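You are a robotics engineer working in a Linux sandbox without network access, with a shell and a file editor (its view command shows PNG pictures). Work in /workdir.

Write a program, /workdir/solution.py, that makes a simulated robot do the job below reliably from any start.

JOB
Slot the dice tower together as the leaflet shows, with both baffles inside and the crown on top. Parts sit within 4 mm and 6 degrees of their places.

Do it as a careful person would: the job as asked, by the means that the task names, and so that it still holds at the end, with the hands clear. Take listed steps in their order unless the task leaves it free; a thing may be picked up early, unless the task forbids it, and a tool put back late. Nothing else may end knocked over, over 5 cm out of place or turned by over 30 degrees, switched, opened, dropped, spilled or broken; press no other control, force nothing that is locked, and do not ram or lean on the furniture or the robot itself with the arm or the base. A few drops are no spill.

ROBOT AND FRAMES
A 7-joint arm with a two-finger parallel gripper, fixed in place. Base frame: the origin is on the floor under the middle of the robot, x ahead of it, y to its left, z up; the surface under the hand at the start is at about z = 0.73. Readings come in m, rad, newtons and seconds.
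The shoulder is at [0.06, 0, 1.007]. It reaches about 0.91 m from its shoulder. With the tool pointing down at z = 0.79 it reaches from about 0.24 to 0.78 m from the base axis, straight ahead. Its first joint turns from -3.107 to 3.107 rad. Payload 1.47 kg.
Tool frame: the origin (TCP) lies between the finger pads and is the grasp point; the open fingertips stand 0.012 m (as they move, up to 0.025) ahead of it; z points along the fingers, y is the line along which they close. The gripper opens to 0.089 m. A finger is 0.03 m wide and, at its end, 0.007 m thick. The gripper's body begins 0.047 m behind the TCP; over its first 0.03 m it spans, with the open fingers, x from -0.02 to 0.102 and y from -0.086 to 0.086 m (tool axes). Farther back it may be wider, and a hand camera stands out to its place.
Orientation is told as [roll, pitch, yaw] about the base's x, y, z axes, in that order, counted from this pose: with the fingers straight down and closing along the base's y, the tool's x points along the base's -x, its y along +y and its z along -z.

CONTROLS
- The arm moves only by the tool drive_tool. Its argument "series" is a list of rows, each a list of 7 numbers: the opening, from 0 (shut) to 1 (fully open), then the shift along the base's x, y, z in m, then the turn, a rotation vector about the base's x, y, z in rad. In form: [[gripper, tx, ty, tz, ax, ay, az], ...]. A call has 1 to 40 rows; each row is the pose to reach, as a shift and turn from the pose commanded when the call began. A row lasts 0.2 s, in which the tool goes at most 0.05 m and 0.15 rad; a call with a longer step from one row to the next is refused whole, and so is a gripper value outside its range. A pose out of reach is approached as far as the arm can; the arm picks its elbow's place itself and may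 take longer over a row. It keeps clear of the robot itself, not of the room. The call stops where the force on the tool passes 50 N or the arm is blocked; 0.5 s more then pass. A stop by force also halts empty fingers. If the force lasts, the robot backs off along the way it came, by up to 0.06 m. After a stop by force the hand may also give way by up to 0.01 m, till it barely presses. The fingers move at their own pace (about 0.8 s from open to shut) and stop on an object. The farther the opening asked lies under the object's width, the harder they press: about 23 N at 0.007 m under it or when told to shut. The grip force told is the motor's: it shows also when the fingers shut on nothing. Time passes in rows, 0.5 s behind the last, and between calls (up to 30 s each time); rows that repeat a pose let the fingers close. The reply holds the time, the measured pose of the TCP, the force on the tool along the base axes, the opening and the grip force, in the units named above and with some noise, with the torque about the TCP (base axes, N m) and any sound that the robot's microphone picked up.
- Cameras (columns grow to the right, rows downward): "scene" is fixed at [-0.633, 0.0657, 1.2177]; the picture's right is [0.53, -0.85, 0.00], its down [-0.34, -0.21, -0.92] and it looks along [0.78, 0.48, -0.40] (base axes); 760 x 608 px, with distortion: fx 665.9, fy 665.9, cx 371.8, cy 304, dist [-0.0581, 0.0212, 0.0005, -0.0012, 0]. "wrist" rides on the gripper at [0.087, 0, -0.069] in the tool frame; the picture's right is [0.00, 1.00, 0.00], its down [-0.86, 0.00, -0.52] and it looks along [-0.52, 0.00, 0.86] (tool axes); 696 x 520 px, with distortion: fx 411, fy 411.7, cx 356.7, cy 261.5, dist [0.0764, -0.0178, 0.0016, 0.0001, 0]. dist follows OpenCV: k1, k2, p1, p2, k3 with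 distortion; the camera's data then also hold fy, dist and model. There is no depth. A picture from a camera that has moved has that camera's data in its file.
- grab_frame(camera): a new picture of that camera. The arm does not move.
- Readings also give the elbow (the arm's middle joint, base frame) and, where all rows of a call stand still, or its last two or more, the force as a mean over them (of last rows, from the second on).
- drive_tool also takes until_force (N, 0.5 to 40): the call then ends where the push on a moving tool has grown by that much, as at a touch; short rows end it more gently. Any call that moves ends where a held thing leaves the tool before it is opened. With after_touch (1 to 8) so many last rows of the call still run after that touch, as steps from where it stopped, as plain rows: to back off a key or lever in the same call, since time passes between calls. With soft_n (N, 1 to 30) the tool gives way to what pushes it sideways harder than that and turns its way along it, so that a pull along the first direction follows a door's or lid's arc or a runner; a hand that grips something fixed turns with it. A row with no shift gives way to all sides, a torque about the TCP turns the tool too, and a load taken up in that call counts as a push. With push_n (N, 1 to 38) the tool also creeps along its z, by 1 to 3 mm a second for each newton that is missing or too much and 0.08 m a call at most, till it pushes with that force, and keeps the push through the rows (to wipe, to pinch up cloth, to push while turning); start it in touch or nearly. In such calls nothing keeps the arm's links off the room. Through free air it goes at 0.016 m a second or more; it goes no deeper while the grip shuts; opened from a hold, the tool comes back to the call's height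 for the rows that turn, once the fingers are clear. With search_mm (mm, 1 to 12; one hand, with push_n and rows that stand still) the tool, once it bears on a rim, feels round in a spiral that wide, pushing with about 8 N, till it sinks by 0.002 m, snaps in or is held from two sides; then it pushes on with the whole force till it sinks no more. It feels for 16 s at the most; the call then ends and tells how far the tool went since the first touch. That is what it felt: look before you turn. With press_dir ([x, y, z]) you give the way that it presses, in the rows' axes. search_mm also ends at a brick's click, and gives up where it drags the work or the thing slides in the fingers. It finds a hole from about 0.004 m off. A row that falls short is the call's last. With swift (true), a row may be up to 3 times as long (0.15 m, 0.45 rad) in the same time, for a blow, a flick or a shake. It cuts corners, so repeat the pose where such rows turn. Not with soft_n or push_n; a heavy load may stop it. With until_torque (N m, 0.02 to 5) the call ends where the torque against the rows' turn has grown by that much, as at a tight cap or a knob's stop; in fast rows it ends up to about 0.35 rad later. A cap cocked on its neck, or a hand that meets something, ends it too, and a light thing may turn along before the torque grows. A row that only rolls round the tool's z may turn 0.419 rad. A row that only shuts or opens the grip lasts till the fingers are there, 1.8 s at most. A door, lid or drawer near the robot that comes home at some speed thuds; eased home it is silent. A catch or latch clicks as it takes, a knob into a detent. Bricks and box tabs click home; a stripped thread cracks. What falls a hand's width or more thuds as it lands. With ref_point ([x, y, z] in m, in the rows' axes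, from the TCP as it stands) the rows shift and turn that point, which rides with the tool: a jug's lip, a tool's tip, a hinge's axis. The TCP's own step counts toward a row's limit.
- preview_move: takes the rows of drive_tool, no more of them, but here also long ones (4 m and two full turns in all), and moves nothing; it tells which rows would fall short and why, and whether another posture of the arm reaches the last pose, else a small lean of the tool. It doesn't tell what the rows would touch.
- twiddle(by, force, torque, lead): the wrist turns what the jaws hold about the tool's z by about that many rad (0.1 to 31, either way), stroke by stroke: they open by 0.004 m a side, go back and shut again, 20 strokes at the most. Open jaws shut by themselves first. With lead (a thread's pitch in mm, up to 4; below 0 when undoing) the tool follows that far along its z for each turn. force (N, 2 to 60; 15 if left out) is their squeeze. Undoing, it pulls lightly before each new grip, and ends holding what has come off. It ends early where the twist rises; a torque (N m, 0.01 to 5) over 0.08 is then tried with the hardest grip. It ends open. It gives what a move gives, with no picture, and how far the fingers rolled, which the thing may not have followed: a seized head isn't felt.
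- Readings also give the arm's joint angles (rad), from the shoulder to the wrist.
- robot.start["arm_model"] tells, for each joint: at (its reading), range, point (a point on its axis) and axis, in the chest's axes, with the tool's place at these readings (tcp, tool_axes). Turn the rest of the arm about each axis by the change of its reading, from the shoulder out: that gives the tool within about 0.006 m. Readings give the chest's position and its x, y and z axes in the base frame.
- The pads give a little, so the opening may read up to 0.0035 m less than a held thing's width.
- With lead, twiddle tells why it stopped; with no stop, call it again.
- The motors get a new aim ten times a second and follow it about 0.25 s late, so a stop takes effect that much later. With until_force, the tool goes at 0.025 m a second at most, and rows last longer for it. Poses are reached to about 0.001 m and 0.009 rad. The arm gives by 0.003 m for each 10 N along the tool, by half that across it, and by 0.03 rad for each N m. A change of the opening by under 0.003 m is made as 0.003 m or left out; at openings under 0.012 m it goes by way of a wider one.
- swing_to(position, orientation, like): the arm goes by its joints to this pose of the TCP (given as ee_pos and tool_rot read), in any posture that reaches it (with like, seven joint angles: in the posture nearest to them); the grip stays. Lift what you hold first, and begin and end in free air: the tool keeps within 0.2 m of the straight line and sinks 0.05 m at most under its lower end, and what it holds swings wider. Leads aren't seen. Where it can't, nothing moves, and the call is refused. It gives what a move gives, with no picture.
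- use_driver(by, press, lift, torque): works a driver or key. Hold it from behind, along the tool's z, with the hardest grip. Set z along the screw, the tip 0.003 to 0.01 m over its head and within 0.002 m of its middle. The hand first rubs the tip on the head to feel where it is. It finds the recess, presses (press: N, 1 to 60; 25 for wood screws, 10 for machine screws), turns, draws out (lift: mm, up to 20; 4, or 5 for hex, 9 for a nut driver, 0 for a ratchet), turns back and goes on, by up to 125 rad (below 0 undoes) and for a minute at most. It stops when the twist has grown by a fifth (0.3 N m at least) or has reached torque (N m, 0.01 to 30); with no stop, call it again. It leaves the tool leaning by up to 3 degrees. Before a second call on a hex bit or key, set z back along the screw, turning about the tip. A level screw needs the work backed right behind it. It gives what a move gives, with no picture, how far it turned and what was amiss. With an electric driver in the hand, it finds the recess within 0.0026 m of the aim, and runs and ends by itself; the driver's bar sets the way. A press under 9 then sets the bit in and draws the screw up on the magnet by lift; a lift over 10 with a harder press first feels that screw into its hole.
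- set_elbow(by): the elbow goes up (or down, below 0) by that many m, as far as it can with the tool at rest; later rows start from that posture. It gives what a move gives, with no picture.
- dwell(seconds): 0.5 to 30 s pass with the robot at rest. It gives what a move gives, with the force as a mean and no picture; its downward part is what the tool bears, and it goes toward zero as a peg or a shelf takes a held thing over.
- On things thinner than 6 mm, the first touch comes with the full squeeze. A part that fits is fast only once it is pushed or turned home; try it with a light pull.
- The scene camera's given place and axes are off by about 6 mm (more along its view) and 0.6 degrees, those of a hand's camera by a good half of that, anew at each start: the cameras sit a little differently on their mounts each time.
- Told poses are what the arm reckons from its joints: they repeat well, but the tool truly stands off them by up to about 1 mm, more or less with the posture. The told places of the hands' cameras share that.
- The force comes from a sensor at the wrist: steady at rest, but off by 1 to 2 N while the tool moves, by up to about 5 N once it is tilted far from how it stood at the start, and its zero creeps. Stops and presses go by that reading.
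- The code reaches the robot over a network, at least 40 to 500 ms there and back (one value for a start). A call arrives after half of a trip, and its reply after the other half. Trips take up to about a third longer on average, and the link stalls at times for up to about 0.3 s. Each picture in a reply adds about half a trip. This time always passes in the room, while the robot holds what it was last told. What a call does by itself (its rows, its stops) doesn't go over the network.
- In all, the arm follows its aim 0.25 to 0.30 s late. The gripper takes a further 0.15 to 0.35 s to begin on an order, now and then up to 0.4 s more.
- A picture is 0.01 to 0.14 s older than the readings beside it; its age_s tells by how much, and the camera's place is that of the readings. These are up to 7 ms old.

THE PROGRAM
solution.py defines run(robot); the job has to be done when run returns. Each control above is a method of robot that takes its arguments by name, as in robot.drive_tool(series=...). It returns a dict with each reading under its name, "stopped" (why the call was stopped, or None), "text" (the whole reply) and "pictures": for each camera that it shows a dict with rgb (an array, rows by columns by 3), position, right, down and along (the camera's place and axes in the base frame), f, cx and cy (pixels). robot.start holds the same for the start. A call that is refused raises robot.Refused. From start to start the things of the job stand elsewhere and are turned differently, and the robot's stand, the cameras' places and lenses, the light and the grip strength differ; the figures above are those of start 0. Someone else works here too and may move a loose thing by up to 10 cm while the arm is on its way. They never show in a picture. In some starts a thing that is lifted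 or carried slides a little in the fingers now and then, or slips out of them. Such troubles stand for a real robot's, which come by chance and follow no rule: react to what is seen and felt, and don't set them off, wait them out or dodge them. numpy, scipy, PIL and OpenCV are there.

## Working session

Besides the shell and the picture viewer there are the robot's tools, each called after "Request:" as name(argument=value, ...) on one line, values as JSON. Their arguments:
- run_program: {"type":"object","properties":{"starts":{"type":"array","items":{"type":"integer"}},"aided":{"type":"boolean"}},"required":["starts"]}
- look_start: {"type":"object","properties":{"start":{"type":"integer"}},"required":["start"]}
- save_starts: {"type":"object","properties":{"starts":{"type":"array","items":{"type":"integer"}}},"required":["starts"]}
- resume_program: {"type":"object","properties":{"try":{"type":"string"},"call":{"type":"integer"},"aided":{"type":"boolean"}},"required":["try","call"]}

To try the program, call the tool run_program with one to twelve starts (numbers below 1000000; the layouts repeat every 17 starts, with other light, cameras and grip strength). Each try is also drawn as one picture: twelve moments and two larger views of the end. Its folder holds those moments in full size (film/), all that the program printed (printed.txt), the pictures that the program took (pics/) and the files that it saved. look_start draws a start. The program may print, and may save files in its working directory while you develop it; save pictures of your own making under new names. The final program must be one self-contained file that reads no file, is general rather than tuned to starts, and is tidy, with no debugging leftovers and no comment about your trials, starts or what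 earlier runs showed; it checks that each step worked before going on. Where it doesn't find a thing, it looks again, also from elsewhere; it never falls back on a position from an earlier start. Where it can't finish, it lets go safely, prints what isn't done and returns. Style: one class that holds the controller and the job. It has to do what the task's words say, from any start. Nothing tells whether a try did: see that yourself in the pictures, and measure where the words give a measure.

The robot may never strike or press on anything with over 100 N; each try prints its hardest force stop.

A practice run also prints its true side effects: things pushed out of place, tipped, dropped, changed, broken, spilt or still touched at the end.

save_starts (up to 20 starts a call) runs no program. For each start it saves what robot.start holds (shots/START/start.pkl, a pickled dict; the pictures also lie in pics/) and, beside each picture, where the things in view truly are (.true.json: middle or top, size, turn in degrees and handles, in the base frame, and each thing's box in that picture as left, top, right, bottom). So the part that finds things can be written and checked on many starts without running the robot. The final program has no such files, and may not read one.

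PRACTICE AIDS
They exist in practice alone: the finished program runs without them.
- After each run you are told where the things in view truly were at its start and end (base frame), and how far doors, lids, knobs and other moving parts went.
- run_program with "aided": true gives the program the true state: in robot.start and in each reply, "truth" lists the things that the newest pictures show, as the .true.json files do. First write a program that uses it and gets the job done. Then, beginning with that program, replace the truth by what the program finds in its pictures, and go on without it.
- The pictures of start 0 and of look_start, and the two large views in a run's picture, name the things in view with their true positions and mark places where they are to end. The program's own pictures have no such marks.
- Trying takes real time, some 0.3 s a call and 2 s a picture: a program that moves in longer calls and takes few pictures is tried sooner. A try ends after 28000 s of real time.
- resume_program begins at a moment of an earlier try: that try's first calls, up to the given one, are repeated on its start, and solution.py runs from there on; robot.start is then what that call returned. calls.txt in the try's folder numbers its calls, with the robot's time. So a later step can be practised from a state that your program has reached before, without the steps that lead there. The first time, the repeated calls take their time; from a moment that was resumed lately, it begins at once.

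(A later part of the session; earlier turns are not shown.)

```bash
cd /workdir/dev; cp solution_036.py ../solution.py; cat src/c_arm.py
```

```text
# ---------------------------------------------------------------- the arm's reach and ways

def told_tool(reply):
    T = pose(*np.multiply(reply["ee_pos"], 1e3))
    T[:3, :3] = Rotation.from_euler("xyz", reply["tool_rot"]).as_matrix() @ DOWN
    return T


def pointing_down(T):
    """The tool pose whose fingers run along the pose's -z, with the camera on its -x side."""
    return T @ pose(pitch=180)


def wrist_of(tools):
    """The middle of the wrist, from the shoulder."""
    return tools[..., :3, 3] - 246.8 * tools[..., :3, 2] - SHOULDER


def reach_margin(tools):
    """How far the tool poses are from a stretched arm, a folded arm, the last joint's stops and the post."""
    axis, wrist = tools[..., :3, 2], wrist_of(tools)
    outward = unit(wrist - (wrist * axis).sum(-1, keepdims=True) * axis)
    bend = wrist - 76 * outward
    slack = 648.8 - norm(bend, axis=-1)
    twist = np.degrees(np.arctan2((tools[..., :3, 1] * outward).sum(-1), (tools[..., :3, 0] * outward).sum(-1)))
    # The straighter the arm, the less it can bend round the post.
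    round_post = 109 + 1.57 * np.sqrt(slack.clip(0)) - heading(bend)
    return np.min([slack, norm(wrist[..., :2], axis=-1) - 215, 4 * (172 - np.abs(twist)),
                   4 * (130 - heading(wrist)), 10 * round_post], axis=0)


def coordinates(tool):
    """Place, heading and lean of the tool; a straight line between two never overturns the wrist."""
    lean = np.cross(-UP, tool[:3, 2])
    lean *= np.degrees(np.arccos(np.clip(-tool[2, 2], -1, 1))) / (norm(lean) + 1e-12)
    camera = heading(Rotation.from_rotvec(-lean, degrees=True).apply(tool[:3, 0]))
    outward = heading(wrist_of(tool))
    return np.r_[tool[:3, 3], outward + wrap(camera - outward), lean[:2]]


def tools_at(places):
    """The inverse of coordinates, for many."""
    zero = np.zeros(len(places))
    turn = Rotation.from_rotvec(np.c_[places[:, 4:], zero], degrees=True) * Rotation.from_rotvec(
        np.c_[zero, zero, places[:, 3] - 180], degrees=True)
    tools = np.tile(np.eye(4), (len(places), 1, 1))
    tools[:, :3, :3], tools[:, :3, 3] = turn.as_matrix() @ DOWN, places[:, :3]
    return tools


def between(a, b, shift, turn, eased=False):
    """Tool poses from coordinates a (left out) to b, in steps of at most shift and turn."""
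    steps = max(norm(b[:3] - a[:3]) / shift, (abs(b[3] - a[3]) + norm(b[4:] - a[4:])) / turn)
    count = int(steps * 1.5 + 2 if eased else steps + 1)
    share = np.arange(1, count + 1) / count
    return tools_at(a + np.outer(share * share * (3 - 2 * share) if eased else share, b - a))


def box_distance(points, box):
    excess = np.maximum(box[0] - points, points - box[1])
    return norm(excess.clip(0), axis=-1) + excess.max(-1).clip(None, 0)


def room(world, obstacles, limit):
    """For each set of points, how near they come to the table or the obstacles."""
    nearest = np.minimum(world[..., 2].min(1) - TABLE, limit)
    for form, T in obstacles:
        hull = carry(T, np.array(list(itertools.product(*form.hull.T))))
        near = ((world > hull.min(0) - limit) & (world < hull.max(0) + limit)).all(-1)
        if near.any():
            local = carry(inv(T), world[near])
            distance = np.min([box_distance(local, box) for box in form.boxes], axis=0)
            np.minimum.at(nearest, np.nonzero(near)[0], distance)
    return nearest


def clearance(poses, points, obstacles, limit=40.0):
    """For each pose, the room about the points that ride with it."""
    world = points @ poses[:, :3, :3].transpose(0, 2, 1) + poses[:, None, :3, 3]
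    return room(world.astype(np.float32), obstacles, limit)


def forearms(tools):
    """Points in the forearm from the wrist's bend on, for each tool pose, with the elbow at its highest."""
    axis, wrist = tools[:, :3, 2], wrist_of(tools)
    toward = -wrist
    for _ in range(2):
        bend = wrist + 76 * unit(np.cross(axis, np.cross(toward, axis)))
        length, back = norm(bend, axis=1, keepdims=True), -unit(bend)
        cosine = ((length ** 2 + 351 ** 2 - 298 ** 2) / (2 * 351 * length)).clip(-1, 1)
        toward = back * cosine + unit(UP - back[:, 2:] * back) * np.sqrt(1 - cosine ** 2)
    return SHOULDER + np.stack([bend + along * toward for along in (0, 50, 100, 150)], axis=1)


def arm_clearance(tools, points, obstacles, limit=40.0):
    """The room about the points that ride with the tool, and about the forearm, which swings round the post."""
    low = [(form, T) for form, T in obstacles if form.hull[1, 2] < POST_HEIGHT]
    return np.minimum(clearance(tools, points, obstacles, limit),
                      room(forearms(tools), low, limit + FOREARM_RADIUS) - FOREARM_RADIUS)


def find_way(start, goal, points, obstacles, margin, seed=0):
    """Corners of a short way that stays in reach and keeps the margin, or None."""
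    random = np.random.default_rng(seed)
    ends = np.array([coordinates(start), coordinates(goal)])
    end_tools = np.array([start, goal])
    end_room = arm_clearance(end_tools, points, obstacles) - 1.5
    least_reach = min(8.0, reach_margin(end_tools).min() - 2)
    nodes = list(ends)
    for end, tool in zip(ends, end_tools):
        for way in (UP, -tool[:3, 2]):
            nodes += [end + np.r_[way * distance, 0, 0, 0] for distance in (25, 60, 110, 170, 240)]
        for _ in range(40):
            nodes.append(end + np.r_[random.normal(0, 70, 2), random.uniform(0, 50), 0, 0, 0])
    for _ in range(200):
        along, turned = np.clip(random.uniform(-0.2, 1.2, 2), 0, 1)
        node = ends[0] + (ends[1] - ends[0]) * np.repeat([along, turned], 3)
        nodes.append(node + np.r_[random.normal(0, 60, 2), random.uniform(0, 220), 0, 0, 0])
    nodes = np.array(nodes)

    def free(tools):
        from_ends = norm(tools[:, None, :3, 3] - ends[:, :3], axis=2)
        needed = np.minimum(margin, (end_room + 0.2 * (from_ends - 25).clip(0)).min(1))
        return (reach_margin(tools) > least_reach) & (arm_clearance(tools, points, obstacles) > needed)

    if free(between(*ends, 10, 4)).all():
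        return ends
    nodes = np.vstack([ends, nodes[2:][free(tools_at(nodes[2:]))]])
    cost = norm((nodes[:, None] - nodes) * [1, 1, 1, 1.5, 3, 3], axis=2) + 40
    checked = set()
    for _ in range(400):
        previous = dijkstra(cost, indices=1, return_predecessors=True)[1]
        route = [0]
        while route[-1] > 1 or len(route) == 1:
            route.append(previous[route[-1]])
        if route[-1] < 0:
            return None
        for i, j in zip(route, route[1:]):
            if (i, j) not in checked and not free(between(nodes[i], nodes[j], 10, 4)).all():
                cost[i, j] = cost[j, i] = 0
                break
            checked.add((i, j))
        else:
            return nodes[route]
    return None
```

```bash
cd /workdir/dev; sed -n 1,450p src/d_job.py
```

```text
# ---------------------------------------------------------------- the job

class Setback(Exception):
    """A step didn't work; the job looks at how things stand and goes on from there."""


class DiceTower:
    def __init__(self, robot):
        self.robot = robot
        self.reply = robot.start
        self.commanded, self.opening = self.tool, 89.0
        self.held, self.grip = None, None
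        self.mount = inv(self.tool) @ make_view(robot.start["pictures"]["wrist"]).told
        self.mount_error, self.scene_error = np.eye(4), np.eye(4)
        self.rack_colour, self.tower, self.setbacks = None, None, 0
        self.post = (shape(block(-28, 28, -28, 28, 0, POST_HEIGHT)), pose(*POST, TABLE))
        self.unknown = [(shape(block(-1500, 1500, -1500, 1500, 0, 270)), pose(z=TABLE)), self.post]
        self.leaflet = shape(block(-330, 330, 220, 450, 0, 130), block(-330, 330, 260, 450, 0, 260))
        self.board = self.thing("board", "board", board_shape(), None)
        self.base = self.thing("base", "base", base_shape(), WALNUT, spans=(0, 65, 0), lift=50)
        top, wall, baffle = GROOVE_Z + WALL_HEIGHT, wall_shape(), baffle_shape()
        walls = [self.thing(f"{name} side wall", "wall", wall, BIRCH, spans=(0, 6, 0), lift=30,
                            home=pose(215 * side, 80, WALL_HEIGHT), stages=(62, 27, 0), slack=7,
                            seat=pose(TOWER_X, WALL_Y * side, top))
                 for name, side in (("first", -1), ("second", 1))]
        baffles = [self.thing(f"{name} baffle", "baffle", baffle, YELLOW, spans=(0, 6, 42), lift=30,
                              home=pose(215 * side, -102, 42, 90), stages=(78, 54, 0), slack=25,
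                              seat=pose(TOWER_X + SLOT_ENDS[side][0], 0, GROOVE_Z + SLOT_ENDS[side][1],
                                        pitch=side * (90 - SLOPE)) @ pose(z=24, yaw=90))
                   for name, side in (("upper", -1), ("lower", 1))]
        panels = [self.thing(f"{name} end panel", "panel", panel_shape(height), colour, spans=(71.2, 6, 0), lift=30,
                             home=pose(215 * side, 10, height, 90), stages=(height + 12, height - 50, 44, 0),
                             slack=7,
                             seat=pose(TOWER_X + 35 * side, 0, top, 90))
                  for name, colour, side, height in (("blue", BLUE, -1, 187), ("red", RED, 1, 135))]
        self.crown = self.thing("crown", "crown", crown_shape(), WALNUT, spans=(6, 6, 0), lift=45,
                                stages=(34, 21, 4.5), slack=3, seat=pose(TOWER_X, 0, top - 12))
        self.walls, self.plates = walls, walls + baffles + panels
        self.parts = self.plates + [self.crown]

    @staticmethod
    def thing(name, kind, form, colour, **more):
        """A thing at the pose T. Its spans are its widths between the fingers along its axes; its home is in
        the board's frame, its seat in the base's, and its stages are heights over the seat on the way in."""
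        return SimpleNamespace(name=name, kind=kind, shape=form, colour=colour, T=None, placed=False, hidden=False,
                               **more)

    @property
    def tool(self):
        return told_tool(self.reply)

    @property
    def width(self):
        return self.reply["width"] * 1e3

    @property
    def placed(self):
        return [part for part in self.parts if part.placed]

    def known(self, *without):
        return [t for t in (self.board, self.base, *self.parts) if t.T is not None and t not in (self.held, *without)]

    def scenery(self, *without):
        """Shape and pose of everything that is known to stand about."""
        if self.board.T is None:
            return self.unknown
        return [(t.shape, t.T) for t in self.known(*without)] + [(self.leaflet, self.board.T), self.post]

    def outline(self, sag=0):
        """Points on the hand and on what it holds, in the tool's frame, and on where that may slide to."""
        points = hand_points(round(self.width))
        if self.held is None:
            return points
        load = carry(self.grip, skin(self.held.shape.boxes, 11))
        return np.vstack([points, load, load - sag * self.tool[2, :3]])

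    # ---- moving

    def rows(self, tools):
        now = self.commanded
        turns = Rotation.from_matrix(tools[:, :3, :3] @ now[:3, :3].T).as_rotvec()
        return np.c_[np.full(len(tools), self.opening / 89), (tools[:, :3, 3] - now[:3, 3]) / 1e3, turns].tolist()

    def drive(self, tools, **limits):
        """Runs through the tool poses; tells whether it came to the last."""
        for part in np.array_split(tools, -(-len(tools) // 40)):
            self.reply = self.robot.drive_tool(series=self.rows(part), **limits)
            distance, angle = apart(self.tool, part[-1])
            arrived = not self.reply["stopped"] and distance < 6 and angle < 2.5
            # The commanded pose is only known by reckoning, so it is kept drawn toward the measured one.
            trust = 0 if "push_n" in limits else arrived * (0.6 if distance < 2 else 0.75)
            self.commanded = self.tool @ nudge(step_of(inv(self.tool) @ part[-1]) * trust)
            self.check_load()
            if not arrived:
                return False
        return True

    def check_load(self):
        if self.held is not None and self.reply["stopped"]:
            self.reply = self.robot.dwell(seconds=1.0)
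        if self.held is not None and abs(self.width - self.span(self.held, inv(self.grip))) > 3.8:
            lost, self.held = self.held, None
            raise Setback(f"the {lost.name} slipped out of the fingers")

    def glide(self, goal, speed=60.0, **limits):
        """A straight move at about that many mm a second."""
        tools = between(coordinates(self.tool), coordinates(goal), speed / 5, 4, eased=not limits)
        return self.drive(np.array([*tools, goal]), **limits)

    def travel(self, goal):
        """Goes to the tool pose by a way that keeps the hand and its load clear of everything."""
        for attempt, (margin, sag) in enumerate(((22, 14), (16, 14), (16, 0), (12, 0), (8, 0))):
            way = find_way(self.tool, goal, self.outline(sag), self.scenery(), margin, attempt + 5 * self.setbacks)
            if way is None:
                continue
            shift, turn = (45, 8) if self.held is None else (30, 6)
            tools = np.vstack([between(a, b, shift, turn, eased=True) for a, b in zip(way, way[1:])])
            if not self.drive(np.array([*tools, goal])):
                raise Setback("the arm was held up on its way")
            return
        raise Setback("the arm found no way to a pose")

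    def swing_elbow(self, out):
        """Goes to free air, and there swings the elbow out past the post or upright."""
        facing = np.clip(coordinates(self.tool)[3], 0, 170)
        spot = SHOULDER + ([40, 560, 90] if self.held is None else [40, 520, 190])
        self.travel(tools_at(np.array([[*spot, facing, 0, 0]]))[0])
        like = [0.7, 0.5, 1.2, 1.2, -0.5, 1.7] if out else [1.5, 0.3, 0.0, 1.3, 0.0, 1.6]
        try:
            self.reply = self.robot.swing_to(position=list(self.reply["ee_pos"]),
                                             orientation=list(self.reply["tool_rot"]),
                                             like=[*like, self.reply["joint angles"][6]])
        except self.robot.Refused:
            # Wide swings need an empty hand.
            self.put_back()
            raise
        self.commanded = self.tool
        self.check_load()

    def place_elbow(self, tools):
        """Has the elbow out if the tool poses lie behind the post, and upright if they don't."""
        behind = max(heading(wrist_of(tool)) for tool in tools) > BEHIND_POST
        joints = self.reply["joint angles"]
        swung = joints[1] * np.sin(joints[2])
        if abs(joints[2]) > 1.7 or not ((joints[1] > 0 and swung > 0.35) if behind else abs(swung) < 0.25):
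            self.swing_elbow(behind)

    def set_opening(self, opening):
        self.opening = opening
        self.drive(np.array([self.commanded] * 3))

    # ---- looking

    def snap(self):
        view = make_view(self.robot.grab_frame(camera="wrist")["pictures"]["wrist"])
        view.T, view.tool = view.told @ self.mount_error, view.told @ inv(self.mount)
        view.riders = [(shape(*finger_solids(self.width)), view.tool)]
        if self.held is not None:
            view.riders.append((self.held.shape, view.tool @ self.grip))
        return view

    def overview(self):
        view = make_view(self.robot.grab_frame(camera="scene")["pictures"]["scene"])
        view.T = self.scene_error @ view.told
        view.riders = [(shape(*hand_solids(self.width)), self.tool)]
        return view

    def look(self, point, distance, bearing, elevation):
        """A picture of the point from about that side; bearing 0 is the robot's side."""
        toward = heading(SHOULDER - point) + bearing
        now, choices = coordinates(self.tool), []
        for aside, higher, farther in itertools.product((0, -15, 15, -35, 35, -70, 70), (0, 10, 22), (0, 50, 110, 180)):
            sight = pose(*point, toward + aside, -min(elevation + higher, 89)) @ pose(distance + farther, pitch=-90)
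            for roll in range(0, 360, 15):
                tool = sight @ pose(yaw=roll) @ inv(self.mount)
                place, swing = coordinates(tool), heading(wrist_of(tool))
                cost = norm(place[4:]) + 0.08 * abs(place[3] - now[3]) + abs(aside) + 1.5 * higher + farther / 4
                if reach_margin(tool) > 30 and norm(place[4:]) < 50 and swing < BEHIND_POST + 5:
                    choices.append((cost + 25 * (swing > BEHIND_POST), tool))
        outline, scenery = self.outline(), self.scenery()
        for _, tool in sorted(choices, key=lambda choice: choice[0]):
            if arm_clearance(tool[None], outline, scenery)[0] > 28:
                if self.held is None and heading(wrist_of(tool)) > BEHIND_POST:
                    self.place_elbow([tool])
                self.travel(tool)
                return self.snap()
        raise Setback("there is no place to look from")

    def refit(self, things, views, spread, frame=None, least=0.5):
        """Fits the things, as one, to the views; they keep their poses unless they are seen well."""
        result = fit([(t.shape, t.T) for t in things], things[0].T if frame is None else frame, views, spread,
                     self.scenery(*things))
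        result.good = result.share > least and result.count > 40
        if result.good:
            for t in things:
                t.T = result.motion @ t.T
        return result

    def survey(self):
        """Looks over the board, calibrates the cameras there and finds everything that is on it."""
        if self.held is None:
            self.set_opening(89)
        centre = self.rough_board() if self.board.T is None else self.board.T[:3, 3]
        outward = heading(centre - SHOULDER) - 90
        # Each survey looks from other places than the one before.
        wider, turned = (1, 1.5, 0.7, 1.9)[self.setbacks % 4], (0, -15, 15)[self.setbacks % 3]
        views = [self.look(carry(pose(*centre, outward), np.array([x, y, 0]) * wider), distance, bearing + turned, rise)
                 for x, y, distance, bearing, rise in ((110, 0, 400, 100, 72), (0, 0, 530, 0, 85),
                                                       (-50, -40, 420, 45, 58), (50, 40, 440, -45, 58),
                                                       (-110, 0, 400, -100, 72))]
        self.calibrate(views)
        if self.board.T is None or not self.refit([self.board], views, (2, 2, 2, 0.05, 0.05, 0.4), least=0.3).good:
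            self.find_board(views, centre, outward)
        loose = [thing for thing in (self.base, self.crown) if not thing.placed and thing is not self.held]
        for thing in loose:
            self.locate(thing, views)
        views += [self.look(centre if thing.T is None else thing.T[:3, 3], 290, bearing + turned, 55)
                  for thing, bearing in ((self.base, -60), (self.crown, 180), (self.base, 60))]
        self.calibrate(views)
        self.refit([self.board], views, (2, 2, 2, 0.05, 0.05, 0.4), least=0.35)
        for thing in loose + [plate for plate in self.plates if not plate.placed and plate is not self.held]:
            locate = self.locate if thing in loose else self.locate_plate
            if not locate(thing, views) and not self.search(thing, views):
                raise Setback(f"the {thing.name} wasn't found")
            thing.placed = thing is not self.base and self.seated(thing)
        things = [(t.shape, t.T) for t in self.known()]
        result = fit(things, self.board.T @ pose(z=60), [self.overview()], (12, 12, 12, 0.6, 0.6, 0.6), [self.post])
        self.scene_error = inv(result.motion) @ self.scene_error

    def calibrate(self, views):
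        if self.held is None:
            self.mount_error = hand_eye(views)
        for view in views:
            view.T = view.told @ self.mount_error

    def rough_board(self):
        """The middle of the green felt, from both cameras."""
        views = [self.overview(), self.snap()]
        image, grid = top_view(views, np.r_[SHOULDER[:2], FELT], 1000, 10, lambda rgb: greenness(rgb).clip(0))
        return best_places(image, grid, lambda x, y: rectangle(x, y, 300, 180), 360, range(0, 180, 15), 1)[0][1][:3, 3]

    def find_board(self, views, centre, outward):
        """Finds the board; the plates are taken to stand on it as they did, at first in their racks."""
        before = self.board.T
        image, grid = top_view(views, centre, 520, 5, greenness)
        self.board.T = best_places(image, grid, board_pattern, 400, outward + np.arange(-88, 90, 2), 1)[0][1]
        self.refit([self.board], views, (6, 6, 1, 0.05, 0.05, 1.5), least=0.2)
        if not self.refit([self.board], views, (2, 2, 1, 0.05, 0.05, 0.4), least=0.3).good:
            self.board.T = before
            raise Setback("the board wasn't found")
        for plate in self.plates:
            plate.T = self.board.T @ (plate.home if before is None or plate.T is None else inv(before) @ plate.T)
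        self.refit([self.board, *self.plates], views, (2, 2, 1, 0.05, 0.05, 0.4), least=0.42)
        racks = carry(self.board.T, np.array([[[x, y, 16] for x in (-175, 175) for y in range(-140, 60, 10)]]))
        colours = np.vstack([sample(view.rgb, project(view, racks))[0][visible(view, racks[0], self.scenery())]
                             for view in views])
        self.rack_colour = np.median(colours, axis=0)

    def brownness(self, rgb):
        red = chroma(rgb)[0] - chroma(self.rack_colour)[0]
        return np.clip((red - 0.02) / 0.05, -1, 1) * (red < 0.3)

    def buried(self, thing, T):
        """How much of the thing would lie within other things at this pose, unless it stands in a slot."""
        if abs(T[2, 2]) > 0.98 and thing in self.plates or thing is self.base or thing.placed:
            return 0.0
        body = carry(T, filling(thing.shape, 200)) + 2 * UP
        within = [inside(form.solids, carry(inv(P), body))
                  for form, P in self.scenery(thing) if form is not self.leaflet]
        return np.any([body[:, 2] < TABLE, *within], axis=0).mean()

    def best_guess(self, thing, guesses, views, spread, least, enough=200):
        """Gives the thing the guessed pose that fits the views best; tells whether any fits."""
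        riders = self.placed if thing is self.base else []
        others, results = self.scenery(thing, *riders), [(least, None)]
        for guess in guesses:
            for _ in range(2):
                group = [(thing.shape, guess)] + [(part.shape, guess @ part.seat) for part in riders]
                result = fit(group, guess @ pose(*thing.shape.hull.mean(0)), views, spread, others)
                guess = result.motion @ guess
            results.append((result.share * min(result.count / enough, 1) - self.buried(thing, guess), guess))
        thing.T = max(results, key=lambda result: result[0])[1]
        for part in riders:
            part.T = None if thing.T is None else thing.T @ part.seat
        return thing.T is not None

    def locate_plate(self, plate, views):
        """Finds a plate where it was last seen, with a closer look at that place if need be."""
        last, spread = plate.T, (1, 2, 1, 1, 0.4, 0.5)
        if last is None or self.best_guess(plate, [last], views, spread, 0.55, enough=120):
            return last is not None
        plate.T = last
        closer = [self.look(carry(last, plate.shape.hull.mean(0)), 330, bearing, 50) for bearing in (-50, 50)]
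        return self.best_guess(plate, [last], views + closer, spread, 0.5)

    def locate(self, thing, views):
        """Finds the base or the crown wherever it stands upright."""
        guesses = [] if thing.T is None else [thing.T]
        pattern, level, turns, spread = ((base_pattern, 30, 360, (4, 4, 0.5, 0.05, 0.05, 2.5)) if thing is self.base
                                         else (crown_pattern, 20, 90, (3, 3, 3, 4, 4, 3)))
        others = self.scenery(thing, *self.placed) if thing is self.base else self.scenery(thing)
        image, grid = top_view(views, self.board.T[:3, 3] + UP * level, 420, 3, self.brownness, others)
        places = [T for score, T in best_places(image, grid, pattern, 150, range(0, turns, 4), 3) if score > 0.25]
        guesses += [T @ pose(z=-level, yaw=turn) for T in places for turn in ((0,) if thing is self.base else (0, 90))]
        return (self.best_guess(thing, guesses, views, spread, 0.55)
                or self.best_guess(thing, guesses, views, (5, 5, 6, 5, 5, 3), 0.48))

    def search(self, thing, views):
        """Finds a thing by its colour, however it has fallen, and measures it from close by."""
        others, masks = self.known(thing, self.board), []
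        alike = [(t.shape, t.T) for t in others if norm(np.subtract(t.colour, thing.colour)[:2]) < 0.27]
        for view in views:
            mask = likeness(cv2.GaussianBlur(view.rgb, None, 1.2), thing.colour, self.rack_colour)
            masks.append(np.where(depths(view, alike) < FAR, mask.clip(None, 0), mask))
        guesses = likely_poses(thing.shape, views, masks, [(t.shape, t.T) for t in others], self.board.T, 10)
        return self.best_guess(thing, guesses, views, (3, 3, 3, 3, 3, 3), 0.4) and self.examine(thing, views)

    def examine(self, thing, views=()):
        """Measures a thing that lies or leans somewhere, and which way round it is."""
        middle = thing.shape.hull.mean(0)
        views = [*views, *(self.look(carry(thing.T, middle), 250, bearing, 60) for bearing in (-70, 70))]
        turns = [pose(), pose(pitch=180), pose(roll=180), pose(yaw=90 if thing is self.crown else 180)]
        guesses = [thing.T @ pose(*middle) @ turn @ pose(*-middle) for turn in turns]
        return self.best_guess(thing, guesses, views, (2, 2, 2, 2, 2, 2), 0.5)

    def inspect_tower(self):
        """Measures the base and what stands in it; a part that isn't in its place is to be set anew."""
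        placed = self.placed
        point = carry(self.base.T, np.array([TOWER_X, 0, 135] if placed else [-25, 0, 30]))
        side = np.sign(self.reply["joint angles"][6]) or 1
        views = [self.look(point, 290 if placed else 270, side * bearing, 48) for bearing in (40, 120)]
        if not self.refit([self.base], views, (3, 3, 0.7, 0.1, 0.1, 1.5), least=0.45).good:
            raise Setback("the base isn't where it was")
        for part in placed:
            part.T = self.base.T @ part.seat
        for part in placed:
            spread = (3, 3, 4, 3, 3, 1.5) if part is self.crown else (1.5, 3, 4, 1.2, 0.7, 0.7)
            seen = self.refit([part], views, spread)
            part.hidden = seen.count < 80
            if part.kind == placed[-1].kind and not (self.seated(part) and (seen.good or part.hidden)):
                part.placed = False
                raise Setback(f"the {part.name} isn't in its place")
        steps = [step_of(inv(self.base.T) @ wall.T @ inv(wall.seat)) for wall in self.walls if wall.placed]
        self.tower = self.base.T @ nudge(np.mean(steps, axis=0)) if len(steps) == 2 else self.base.T

    def offset(self, part):
        """Shift and turn of a part from its seat, whichever way round it is."""
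        steps = [step_of(inv(self.base.T @ part.seat) @ part.T @ pose(yaw=turn)) for turn in (0, 180)]
        return min(steps, key=lambda step: norm(step[3:]))

    def seated(self, part):
        """Until the crown is on, the walls may lean in their grooves and take the other parts along."""
        step = self.offset(part)
        return abs(step[2]) < 3.2 and norm(step[:3]) < (3.8 if part is self.crown else 9) and norm(step[3:]) < 4

    # ---- choosing grips and places

    @staticmethod
    def span(thing, grasp):
        return thing.spans[np.abs(grasp[:3, 1]).argmax()]

    def gape(self, thing, grasp):
        span = self.span(thing, grasp)
        return 16 if span == 6 else min(89, round(span) + (20 if thing is self.base else 9))

    @staticmethod
    def grips(thing):
        """Ways to hold the thing for setting it: (cost, the tool's pose in the thing's frame)."""
        if thing.kind == "base":
            return [(abs(lean), pointing_down(pose(-58, 0, 52, turn, lean)))
                    for turn in (0, 180) for lean in (0, 12, -12, 24, -24)]
        if thing.kind == "crown":
            return [(abs(lean), pointing_down(pose(yaw=side) @ pose(0, 49 if side % 180 else 46, 0, turn)
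                                              @ pose(-lean / 3, 0, 9 + abs(lean) / 4, 0, lean) @ pose(z=26)))
                    for side in (0, 90, 180, 270) for turn in (0, 180) for lean in (0, 10, -10, 25, -25, 45, -45)]
        if thing.kind == "baffle":
            return [(5 * abs(x), pointing_down(pose(x, 0, 3, turn))) for turn in (0, 180) for x in (0, 6, -6)]
        return [(max(lean, -2 * lean) + 2 * higher, pointing_down(pose(0, 0, abs(lean) / 5 + higher - 24, turn, lean)))
                for turn in (0, 180) for lean in (0, 8, 16, 24, 32, -8, -20, -32) for higher in (0, 6, 11, 16)]

    def makeshift_grips(self, thing):
        """Ways to get hold of a fallen part: the crown from below, a plate at any edge or across two edges."""
        middle = pose(*thing.shape.hull.mean(0))
        if thing is self.crown:
            return [(cost, middle @ pose(pitch=180) @ inv(middle) @ grasp) for cost, grasp in self.grips(thing)]
        half_x, _, half_z = np.ptp(thing.shape.hull, axis=0) / 2
        grips = []
        for side, turn, lean in itertools.product((0, 90, 180, 270), (0, 180), (0, 25, -25, 50, -50)):
            edge = half_z if side in (0, 180) else 35.6 if thing.kind == "panel" else min(half_x, 45)
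            at = middle @ pose(pitch=side) @ pose(z=edge - 3, yaw=turn, pitch=lean)
            grips.append((abs(lean) / 2, pointing_down(at)))
        if thing.kind == "wall":  # It is wider than the fingers open.
            return grips
        baffle = thing.kind == "baffle"
        tip = fingertip(thing.spans[2 if baffle else 0])
        for face, turn, lean, along, deeper in itertools.product(
                (90, -90), (0, 180), (0, 15, -15, 30, -30, 45, -45), (0, 15, -15, -30), (0, 8)):
            at = middle @ (pose(along, roll=face) if baffle else pose(z=along, roll=face) @ pose(yaw=90))
            height = 15 * np.sin(np.radians(abs(lean))) - 2.6 - deeper
            grips.append((abs(lean) + abs(along) / 2 - deeper,
                          pointing_down(at @ pose(z=height, yaw=turn, pitch=lean) @ pose(z=tip))))
        return grips

    def rests(self, part):
        """Where a fallen part can be put for a new grip: a plate in a rack or on the tower, the crown on its side."""
        middle = pose(*-part.shape.hull.mean(0))
        if part is self.crown:
            return [self.board.T @ pose(215 * rack, -30, 16 + half, yaw, roll=roll) @ pose(yaw=side) @ middle
                    for rack in (1, -1) for yaw in (0, 90, 180, 270) for roll in (90, -90)
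                    for side, half in ((0, 49), (90, 52))]
        others, body = self.scenery(part, self.board), skin(part.shape.boxes)
        slots = [T for T in self.slots(part) if clearance(T[None], body, others)[0] > 5]
        if part.kind == "wall":
            return slots
        # A baffle bridges the walls with its length, a panel with its height; the edge to be gripped juts out.
        ahead, yaws = (pose(22), range(60, 121, 15)) if part.kind == "baffle" else (pose(y=-18), range(-40, 41, 20))
        return slots + [self.tower @ pose(TOWER_X, 0, GROOVE_Z + WALL_HEIGHT + 3, turn) @ ahead @ pose(yaw=yaw, roll=90)
                        @ pose(yaw=flip) @ middle for turn in (0, 180) for yaw in yaws for flip in (0, 180)]

    def slots(self, plate):
        """The poses in which the plate can stand in either rack."""
        return [self.board.T @ pose(shift) @ plate.home @ pose(yaw=turn)
                for shift in (0, -2 * plate.home[0, 3]) for turn in (0, 180)]

    def racked(self, thing):
        return thing in self.plates and any(np.hypot(*apart(thing.T, T)) < 8 for T in self.slots(thing))

    def in_tower(self, part):
        return norm(self.offset(part)) < 45

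    @staticmethod
    def ease(tools, opening, obstacles):
        """The lesser of the room about the hand and the reach to spare, up to 25; the fingertips need less."""
        tools, points = np.array(tools), hand_points(round(opening))
        reach, tips = reach_margin(tools).min(), points[:, 2] > fingertip(opening) - 14
        return reach if reach < 0 else min(25, reach, arm_clearance(tools, points[~tips], obstacles, 25).min(),
                                           6 * clearance(tools, points[tips], obstacles, 5).min())

    def way_out(self, thing, T):
        """The straight move that frees the thing from what it stands in or lies under, with least rubbing."""
        body, others = carry(T, filling(thing.shape, 300)), self.scenery(thing)
        ways = [T[:3, 2], UP] + [side * T[:3, axis] + rise * UP
                                 for rise in (1, 0.2) for axis in (2, 0) for side in (1, -1)]
        lengths, choices = np.arange(5.0, 240, 5), []
        for way in (way / norm(way) for way in ways if way[2] > 0.1):
            moves = np.array([pose(*way * length) for length in lengths])
            free = (lengths >= thing.lift) & (clearance(moves, body, others) > 8)
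            last = free.argmax() if free.any() else len(free) - 1
```

```bash
cd /workdir/dev; sed -n 451,882p src/d_job.py
```

```text
            swept = (body + moves[:last + 1, None, :3, 3]).reshape(-1, 3)
            rubbing = sum(inside(form.solids, carry(inv(P), swept)).sum() for form, P in others)
            choices.append((rubbing + lengths[last] / 5 + 4 * len(choices), moves[last]))
            if rubbing == 0 and way[2] > 0.9:
                break
        return min(choices, key=lambda choice: choice[0])[1]

    def choose_grip(self, thing, T, grips, routes, fitted=()):
        """The plan that is easiest for taking the thing at T and bringing it along a route, if there is one."""
        there = self.scenery(thing, *fitted)
        here = there if any(np.hypot(*apart(T, route[-1])) < 50 for route in routes) else self.scenery(thing)
        out, plans = np.eye(4) if thing.placed else self.way_out(thing, T), []
        for cost, grasp in grips:
            gape = self.gape(thing, grasp)
            taking = self.ease([T @ grasp @ pose(z=-back) for back in (0, 25, 60)] + [out @ T @ grasp], gape, here)
            for route in routes if taking > 3 else ():
                setting = self.ease([goal @ grasp for goal in route], gape, there)
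                if setting > 3:
                    plans.append(SimpleNamespace(cost=cost + 250 / taking + 250 / setting, grasp=grasp, out=out,
                                                 route=route))
        return min(plans, key=lambda plan: plan.cost, default=None)

    def plan_setting(self, part, T):
        """A plan for setting the part in the tower. Only a wall can go in with a makeshift grip."""
        wall = part.kind == "wall"
        turns = (0,) if wall else (0, 180)
        routes = [[self.tower @ part.seat @ pose(z=up, yaw=turn) for up in part.stages] for turn in turns]
        plan = self.choose_grip(part, T, self.grips(part), routes, () if wall else (self.base, *self.placed))
        return plan or (self.choose_grip(part, T, self.makeshift_grips(part), routes) if wall else None)

    def building_ease(self, T):
        """How easily the hand gets at the baffles' slots and the tower's top with the base there."""
        racked = [(part.shape, part.T) for part in self.plates if part.kind == "panel" and not part.placed]
        racked.append((self.leaflet, self.board.T))
        eases = []
        for part in self.parts:
            if not part.placed and part.kind != "wall":
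                grasps = [grasp for cost, grasp in self.grips(part) if cost in (0, 16)]
                stages = (0, 40, 80) if part.kind == "baffle" else (part.stages[0] + 10,)
                ways = [np.array([T @ part.seat @ pose(z=up) @ grasp for up in stages]) for grasp in grasps]
                tools = max(ways, key=lambda way: reach_margin(way).min())
                eases.append(self.ease(tools, 18, racked) if part.kind == "baffle" else reach_margin(tools).min())
                # A stretched arm can't bend its elbow round the post.
                eases.append(3 * (118 - heading(wrist_of(tools[-1]))))
        return min(eases)

    def choose_site(self, crown):
        """A free place near the base at which the tower can be built, with the crown at that pose."""
        racks = shape(*self.board.shape.solids[1:])
        obstacles = self.scenery(self.base, self.board, self.crown) + [(racks, self.board.T), (self.crown.shape, crown)]
        obstacles = [(form, pose(z=50) @ T) for form, T in obstacles]
        footprint, sites = skin([[(-112, -56, 10), (112, 56, 34)]]), []
        for x, y, turn, skew in itertools.product(range(-30, 31, 15), range(-110, 71, 15), (0, 180), (0, -14, 14)):
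            T = self.board.T @ pose(x, y, 0, turn + skew)
            free = clearance((pose(z=50) @ T)[None], footprint, obstacles)[0]
            if free > 10:
                distance, angle = apart(self.base.T, T)
                gap = norm((T @ self.crown.seat)[:2, 3] - crown[:2, 3])
                merit = min(self.building_ease(T), 20) + min(free, 20) / 3 + min(gap, 160) / 15
                sites.append((merit - distance / 25 - angle / 30, T))
        return max(sites, key=lambda site: site[0], default=(0, self.base.T))[1]

    # ---- taking and setting

    def approach(self, thing, grasp):
        """Brings the open fingers to a little before the grasp, and measures the thing from there."""
        self.set_opening(self.gape(thing, grasp))
        self.travel(thing.T @ grasp @ pose(z=-65))
        spread = (2, 2, 1, 1.5, 1.5, 1.5) if thing is self.crown else (1, 1.5, 0.5, 0.5, 0.1, 0.7)
        seen = self.refit([thing], [self.snap()], spread, least=0.4)
        if not seen.good and seen.count > 40:
            raise Setback(f"the {thing.name} isn't where it was")
        self.glide(thing.T @ grasp @ pose(z=-58))

    def seize(self, thing, grasp):
        if self.glide(thing.T @ grasp @ pose(z=-7), 25, until_force=5):
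            self.glide(thing.T @ grasp, 8, until_force=5)
        if apart(self.tool, thing.T @ grasp)[0] < 4:
            self.set_opening(0)
        if self.opening > 0 or abs(self.width - self.span(thing, grasp)) > 3.8:
            raise Setback(f"the fingers didn't get the {thing.name}")
        self.held, self.grip = thing, inv(grasp)

    def take(self, thing, plan):
        """Lifts the thing; if it stood upright and slides far in the fingers, grips it afresh."""
        self.place_elbow([thing.T @ plan.grasp] + [goal @ plan.grasp for goal in plan.route])
        self.approach(thing, plan.grasp)
        racked = self.racked(thing)
        for attempt in range(4):
            self.seize(thing, plan.grasp)
            self.glide(plan.out @ self.tool, 30)
            self.measure_load(self.snap())
            slide, tilt = apart(plan.grasp, inv(self.grip))
            firm = slide < (12 if thing.kind in ("wall", "panel") else 6) and tilt < 3
            if firm or attempt == 3 or thing.T[2, 2] < 0.99:
                return
            if racked and (inv(thing.T) @ self.tool @ self.grip)[2, 3] > 15:
                thing.T, racked = thing.T @ pose(y=8, z=16), False
                self.glide(thing.T @ pose(z=8) @ inv(self.grip), 20)
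            self.set_down(thing.T)

    def measure_load(self, view):
        """Measures how the held thing sits in the fingers; it may have turned or slid down between them."""
        load, down = self.held, -view.tool[2, :3]
        frame = view.tool @ pose(z=12, pitch=np.degrees(np.arctan2(down[0], down[2])))
        view.riders, overview, scenery = view.riders[:1], self.overview(), self.scenery()
        expected, results = view.tool @ self.grip, []
        pads = carry(view.tool @ pose(z=fingertip(self.width)), skin([[(-15, 0, -39), (15, 0, -2)]], 2))
        for slide in range(0, 36, 5):
            T = pose(*frame[:3, 2] * slide) @ expected
            result = fit([(load.shape, T)], frame, [view, overview], (0.4, 0.5, 2, 1, 2, 0.5), scenery)
            T = result.motion @ T
            if slide == 0 or inside(load.shape.solids, carry(inv(T), pads)).any():
                results.append((result.share - 0.03 * min(apart(T, expected)[0], 4), T))
        merit, T = max(results, key=lambda result: result[0])
        if merit > 0.3:
            T = fit([(load.shape, T)], frame, [view], (0.3, 0.4, 0.5, 0.4, 0.4, 0.4), scenery).motion @ T
            self.grip = inv(view.tool) @ T
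        view.riders.append((load.shape, view.tool @ self.grip))

    def set_down(self, T):
        self.glide(pose(z=5) @ T @ inv(self.grip), 25, until_force=8)
        self.glide(pose(z=-0.5) @ T @ inv(self.grip), 8, until_force=8)
        self.let_go()

    def let_go(self):
        thing, self.held = self.held, None
        thing.T = self.tool @ self.grip
        self.set_opening(self.gape(thing, inv(self.grip)))

    def back_off(self):
        """Draws the open fingers off what they held: along that thing if they point about along it."""
        axis = self.grip[:3, 2]
        self.glide(self.tool @ pose(*65 * (axis if axis[2] < -0.8 else -UP)), 40)

    def shift(self, thing, plan):
        """Carries the thing to where the plan's route ends and leaves it there."""
        self.take(thing, plan)
        try:
            self.travel(plan.route[0] @ inv(self.grip))
        except Setback:
            self.put_back()
            raise
        self.measure_load(self.snap())
        self.set_down(plan.route[-1])
        self.back_off()

    def site_base(self):
        """Moves the base to where the tower can be built, unless it stands at such a place."""
        present = self.building_ease(self.base.T) if self.base.T[2, 2] > 0.9998 else -np.inf
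        if present > 12:
            return
        site = self.choose_site(self.crown.T)
        if self.building_ease(site) < 10:
            site = self.make_room(site)
        if self.building_ease(site) > present + 3:
            plan = self.choose_grip(self.base, self.base.T, self.grips(self.base), [[pose(z=50) @ site, site]])
            if plan is None:
                raise Setback("the base can't be taken")
            self.shift(self.base, plan)

    def make_room(self, site):
        """Moves the crown to the board's near edge if that frees a better site; tells the site to use."""
        crown, body = self.crown, skin(self.crown.shape.boxes)
        for x in (0, 45, -45, 85, -85):
            spot = self.board.T @ pose(x, -126)
            if clearance((pose(z=15) @ spot)[None], body, self.scenery(crown, self.board))[0] > 12:
                better = self.choose_site(spot)
                routes = [[pose(z=45) @ T, T] for T in (spot @ pose(yaw=turn) for turn in (0, 90, 180, 270))]
                plan = self.choose_grip(crown, crown.T, self.grips(crown), routes)
                if plan and self.building_ease(better) > self.building_ease(site) + 4:
                    self.shift(crown, plan)
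                    return better
                break
        return site

    def retrieve(self, part):
        """Lays a fallen part where it can be gripped for setting."""
        routes = [[pose(z=35) @ T, T] for T in self.rests(part) if self.plan_setting(part, T)]
        grips = self.makeshift_grips(part)
        plan = self.get_at(part, lambda T: self.choose_grip(part, T, grips, routes))
        self.shift(part, plan)
        if not self.examine(part):
            raise Setback(f"the {part.name} didn't stay where it was put")

    def get_at(self, part, planner):
        """The planner's plan for the part; a baffle or panel that has none is first drawn out of where it lies."""
        plan = planner(part.T)
        if plan is None and part.kind in ("baffle", "panel") and not self.racked(part) and not self.in_tower(part):
            self.drag(part, *self.choose_drag(part, planner))
            plan = planner(part.T)
        if plan is None:
            raise Setback(f"the {part.name} can't be taken where it lies")
        return plan

    def touches(self, part):
        """Poses in which the shut fingertips bear on the part over its middle: (lean, the tool's pose)."""
        ray = carry(part.T, part.shape.hull.mean(0)) + np.outer(np.arange(120), UP)
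        top, scenery = ray[inside(part.shape.solids, carry(inv(part.T), ray))][-1], self.scenery(part)
        for yaw, (pitch, roll) in itertools.product(range(0, 360, 20), DRAG_LEANS):
            tool = pointing_down(pose(*top, yaw, pitch, roll))
            tool = tool @ pose(*np.sign(tool[2, :2].round(3)) * [15, 7], -fingertip(0))
            if self.ease([tool, tool @ pose(z=-50)], 0, scenery) > 3:
                yield np.hypot(pitch, roll), tool

    def choose_drag(self, part, planner):
        """A touch and a level move that bring the part to where it has a plan, or else toward the open."""
        touches, scenery, choices = list(self.touches(part)), self.scenery(part), []
        middle, lodged = carry(part.T, part.shape.hull.mean(0)), self.buried(part, part.T)
        to_board = inv(self.board.T)
        limits = np.maximum(np.abs(carry(to_board, middle)[:2]), (280, 160))
        for length, bearing in itertools.product((30, 60, 100), range(0, 360, 30)):
            way = pose(yaw=bearing + 13 * self.setbacks)[:3, 0] * length
            moves = [pose(*way * share) for share in (0.25, 0.5, 0.75, 1)]
            if (np.abs(carry(to_board, middle + way)[:2]) > limits).any():
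                continue
            eases = [self.ease([move @ tool for move in moves[1::2]], 0, scenery) for _, tool in touches]
            ways = [(lean + 250 / ease, tool) for ease, (lean, tool) in zip(eases, touches) if ease > 3]
            if ways:
                cost, tool = min(ways, key=lambda way: way[0])
                rubbing = [max(self.buried(part, move @ part.T) - lodged, 0) for move in moves]
                plan = planner(moves[-1] @ part.T) if rubbing[-1] < 0.02 else None
                free = room((middle + way + 60 * UP)[None, None], scenery, 90)[0]
                cost += (plan.cost + length / 4 if plan else 500 - 2 * free - length / 2) + 400 * sum(rubbing)
                choices.append((cost, tool, moves[-1]))
        if not choices:
            raise Setback(f"the {part.name} can't be drawn out of where it lies")
        return min(choices, key=lambda choice: choice[0])[1:]

    def drag(self, part, touch, move):
        """Draws the part along under the shut fingertips; one that stands on edge tips over."""
        self.place_elbow([touch, move @ touch])
        self.set_opening(0)
        self.travel(touch @ pose(z=-50))
        self.glide(pose(z=5) @ touch, 20, until_force=4)
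        self.glide(pose(z=-6) @ touch, 8, until_force=4)
        self.glide(move @ self.tool, 15, push_n=6, press_dir=[0, 0, -1])
        self.glide(pose(z=20) @ self.tool, 30)
        part.T = move @ part.T
        if not self.examine(part):
            raise Setback(f"the {part.name} has tipped or turned")

    def align(self, part):
        """Measures the held part and the tower in one picture; tells whether the tower is where it was."""
        view = self.snap()
        self.measure_load(view)
        standing = [self.base] if part.kind == "wall" else self.placed
        seen = self.refit(standing, [view], (1.2, 1.2, 0.6, 0.1, 0.1, 0.4), self.tower @ part.seat, 0.38)
        if seen.good:
            self.tower = seen.motion @ self.tower
            if self.base not in standing:
                self.base.T = seen.motion @ self.base.T
        return seen.share > 0.3 or seen.count < 60

    def hook(self, part, side):
        """Poses over the seat that ease a wall into its groove with one corner first, or that catch one wall
        with the crown and draw it toward the other."""
        if part.kind == "wall":
            foot = pose(z=-WALL_HEIGHT)
            return [foot @ pose(side * x, 0, z, pitch=side * tilt) @ inv(foot)
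                    for x, z, tilt in ((-3.5, 27, 4), (-3.5, 18, 4), (2, 18, 4), (2, 12, 0))]
        splay = max(apart(self.walls[0].T, self.walls[1].T)[0] / 2 - WALL_Y, 0)
        return [pose(0, side * y, z, roll=side * tilt)
                for y, z, tilt in ((-splay - 3, 21, 5), (-splay - 3, 11.5, 5), (splay + 2, 11.5, 5), (splay + 2, 6, 0))]

    def way_in(self, part, stage, following, aside):
        """The tool's poses from one of the part's stages to the next."""
        seat = self.tower @ part.seat
        ways = [[pose(z=stage), pose(z=max(following, stage - 30))]]
        if part.kind in ("wall", "crown") and following == part.stages[-1]:
            ways = [self.hook(part, side) for side in (1, -1)]
        if part.kind == "panel" and stage == part.stages[1]:
            # A panel keeps a little away from the baffles' ends while it passes them.
            seat = self.tower @ pose(2 * np.sign(part.seat[0, 3] - TOWER_X)) @ part.seat
        # The crown draws the walls upright over the base.
        end = self.base.T @ part.seat if part is self.crown and following == part.stages[-1] else seat
        ways = [np.array([seat @ pose(*aside) @ T for T in way] + [end @ pose(z=following)]) @ inv(self.grip)
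                for way in ways]
        return max(ways, key=lambda way: reach_margin(way).min())

    def feel_along(self, part, way, home):
        """Moves the part through the tool poses, stopping at a touch; tells whether it got through."""
        for goal in way[:-1]:
            self.glide(goal, 6, until_force=7)
            if apart(self.tool, goal)[0] > 3:
                return False
        self.glide(way[-1], 15, until_force=7)
        aim = way[-1] @ self.grip
        if home and part is self.crown:
            self.measure_load(self.snap())
        distance, angle = apart(self.tool @ self.grip, aim)
        return distance < (part.slack if home else 3) and angle < 3

    def insert(self, part):
        """Slides the held part home, stage by stage; where it catches, tries a little to the side."""
        for stage, following in zip(part.stages, part.stages[1:]):
            for aside in ((0, 0), (0, 0), (0, 1.4), (0, -1.4), (1.5, 0), (-1.5, 0), (3, 0), (-3, 0)):
                if not self.align(part) and stage == part.stages[0]:
                    raise Setback("the tower isn't where it was")
                start, *way = self.way_in(part, stage, following, aside)
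                self.glide(start, 20)
                if self.feel_along(part, way, following == part.stages[-1]):
                    break
                self.glide(start, 20, until_force=10)
            else:
                self.glide(self.tower @ part.seat @ pose(z=part.stages[0] + 8) @ inv(self.grip), 25, until_force=10)
                raise Setback(f"the {part.name} doesn't go in")

    def fetch(self, part):
        """Takes the part with a grip in which it can be set."""
        if part.kind == "wall":
            taken = [np.sign(wall.seat[1, 3]) for wall in self.walls if wall.placed]
            far = np.sign((self.base.T[:3, 3] - SHOULDER) @ self.base.T[:3, 1])
            part.seat[1, 3] = WALL_Y * (-taken[0] if taken else far)
        # Of two like parts, the one nearer to where it goes in is taken.
        entry = self.tower @ part.seat @ pose(z=200)
        alike = [other for other in self.parts if other.shape is part.shape and not other.placed]
        twin = min(alike, key=lambda other: apart(other.T, entry)[0])
        part.T, twin.T = twin.T, part.T
        plan = self.plan_setting(part, part.T)
        if plan is None:
            self.retrieve(part)
            plan = self.plan_setting(part, part.T)
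        if plan is None:
            raise Setback(f"the {part.name} can't be taken and set within reach")
        part.seat = inv(self.tower) @ plan.route[-1] @ pose(z=-part.stages[-1])
        self.take(part, plan)

    def set_part(self, part):
        if self.held is part:
            self.place_elbow([self.tower @ part.seat @ pose(z=part.stages[0]) @ inv(self.grip)])
        else:
            self.fetch(part)
        self.travel(self.tower @ part.seat @ pose(z=part.stages[0] + 8) @ inv(self.grip))
        self.insert(part)
        self.let_go()
        part.placed = True
        self.back_off()
        if part.kind == "baffle":
            self.push_home(part)

    def push_home(self, baffle):
        """Pushes the baffle that was just let go to the ends of its slots, with the shut fingertips."""
        start, touch = self.tool, inv(self.grip)
        touch[:3, 3] = 0, 0, fingertip(0) - 1.5
        self.set_opening(0)
        self.glide(self.tower @ baffle.seat @ touch, 12, until_force=6)
        self.glide(start, 40)

    def straighten(self, wall):
        """Pinches a leaning wall at its top and stands it upright."""
        seat = self.base.T @ wall.seat
        plan = self.choose_grip(wall, wall.T, self.grips(wall), [[seat]])
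        if plan is not None:
            self.place_elbow([seat @ plan.grasp])
            self.approach(wall, plan.grasp)
            self.seize(wall, plan.grasp)
            self.glide(seat @ pose(y=-0.3 * np.sign(wall.seat[1, 3])) @ plan.grasp, 8, until_force=7)
            self.let_go()
            self.back_off()

    def put_back(self):
        """Leaves what the hand holds where it was taken."""
        if self.held is not None:
            with contextlib.suppress(Setback):
                self.travel(pose(z=25) @ self.held.T @ inv(self.grip))
        if self.held is not None:
            self.glide(pose(z=25) @ self.held.T @ inv(self.grip), 15, until_force=5)
            self.measure_load(self.snap())
            self.set_down(self.held.T)
            self.back_off()

    def regroup(self):
        """After a setback, frees the hand and brings the arm into the open."""
        if self.held is not next((part for part in self.parts if not part.placed), None):
            self.put_back()
        if self.held is None:
            self.set_opening(min(self.width + 10, 89))
            if self.ease([self.tool @ pose(z=-50)], self.width, self.scenery()) > 3:
                self.glide(self.tool @ pose(z=-50), 40)
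        self.swing_elbow(False)

    def assemble(self):
        self.survey()
        if not self.placed and self.held is None:
            self.site_base()
        for part in self.parts:
            if not part.placed:
                self.inspect_tower()
                leaning = [wall for wall in self.walls if wall.placed and abs(self.offset(wall)[1]) > 3]
                if leaning and self.held is None:
                    for wall in leaning:
                        self.straighten(wall)
                    self.inspect_tower()
                self.set_part(part)
        self.inspect_tower()

    def faults(self):
        """What the last inspection shows to be out of tolerance; a part that is hidden by then was checked before."""
        for part in (part for part in self.parts if not part.hidden):
            middle = pose(*part.shape.hull.mean(0))
            step = step_of(inv(middle) @ nudge(self.offset(part)) @ middle)
            if norm(step[:3]) > 4 or norm(step[3:]) > 6:
                yield f"the {part.name} is {norm(step[:3]):.0f} mm and {norm(step[3:]):.0f} degrees off its place"

    def build(self):
        """Assembles the tower, going on afresh after each setback; tells what isn't done."""
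        troubles = []
        for self.setbacks in range(MOST_SETBACKS):
            try:
                if self.setbacks:
                    self.regroup()
                self.assemble()
                return list(self.faults())
            except (Setback, self.robot.Refused) as setback:
                print("Setback:", setback)
                troubles.append(str(setback))
                if troubles[-5:] == troubles[-1:] * 5:
                    break
        with contextlib.suppress(Setback, self.robot.Refused):
            self.put_back()
            self.regroup()
        missing = [f"the {part.name} isn't set" for part in self.parts if not part.placed]
        return missing or ["the tower couldn't be checked"]

    def run(self):
        faults = self.build()
        print("Not done: " + "; ".join(faults) if faults else "The dice tower is complete.")


def run(robot):
    DiceTower(robot).run()
```

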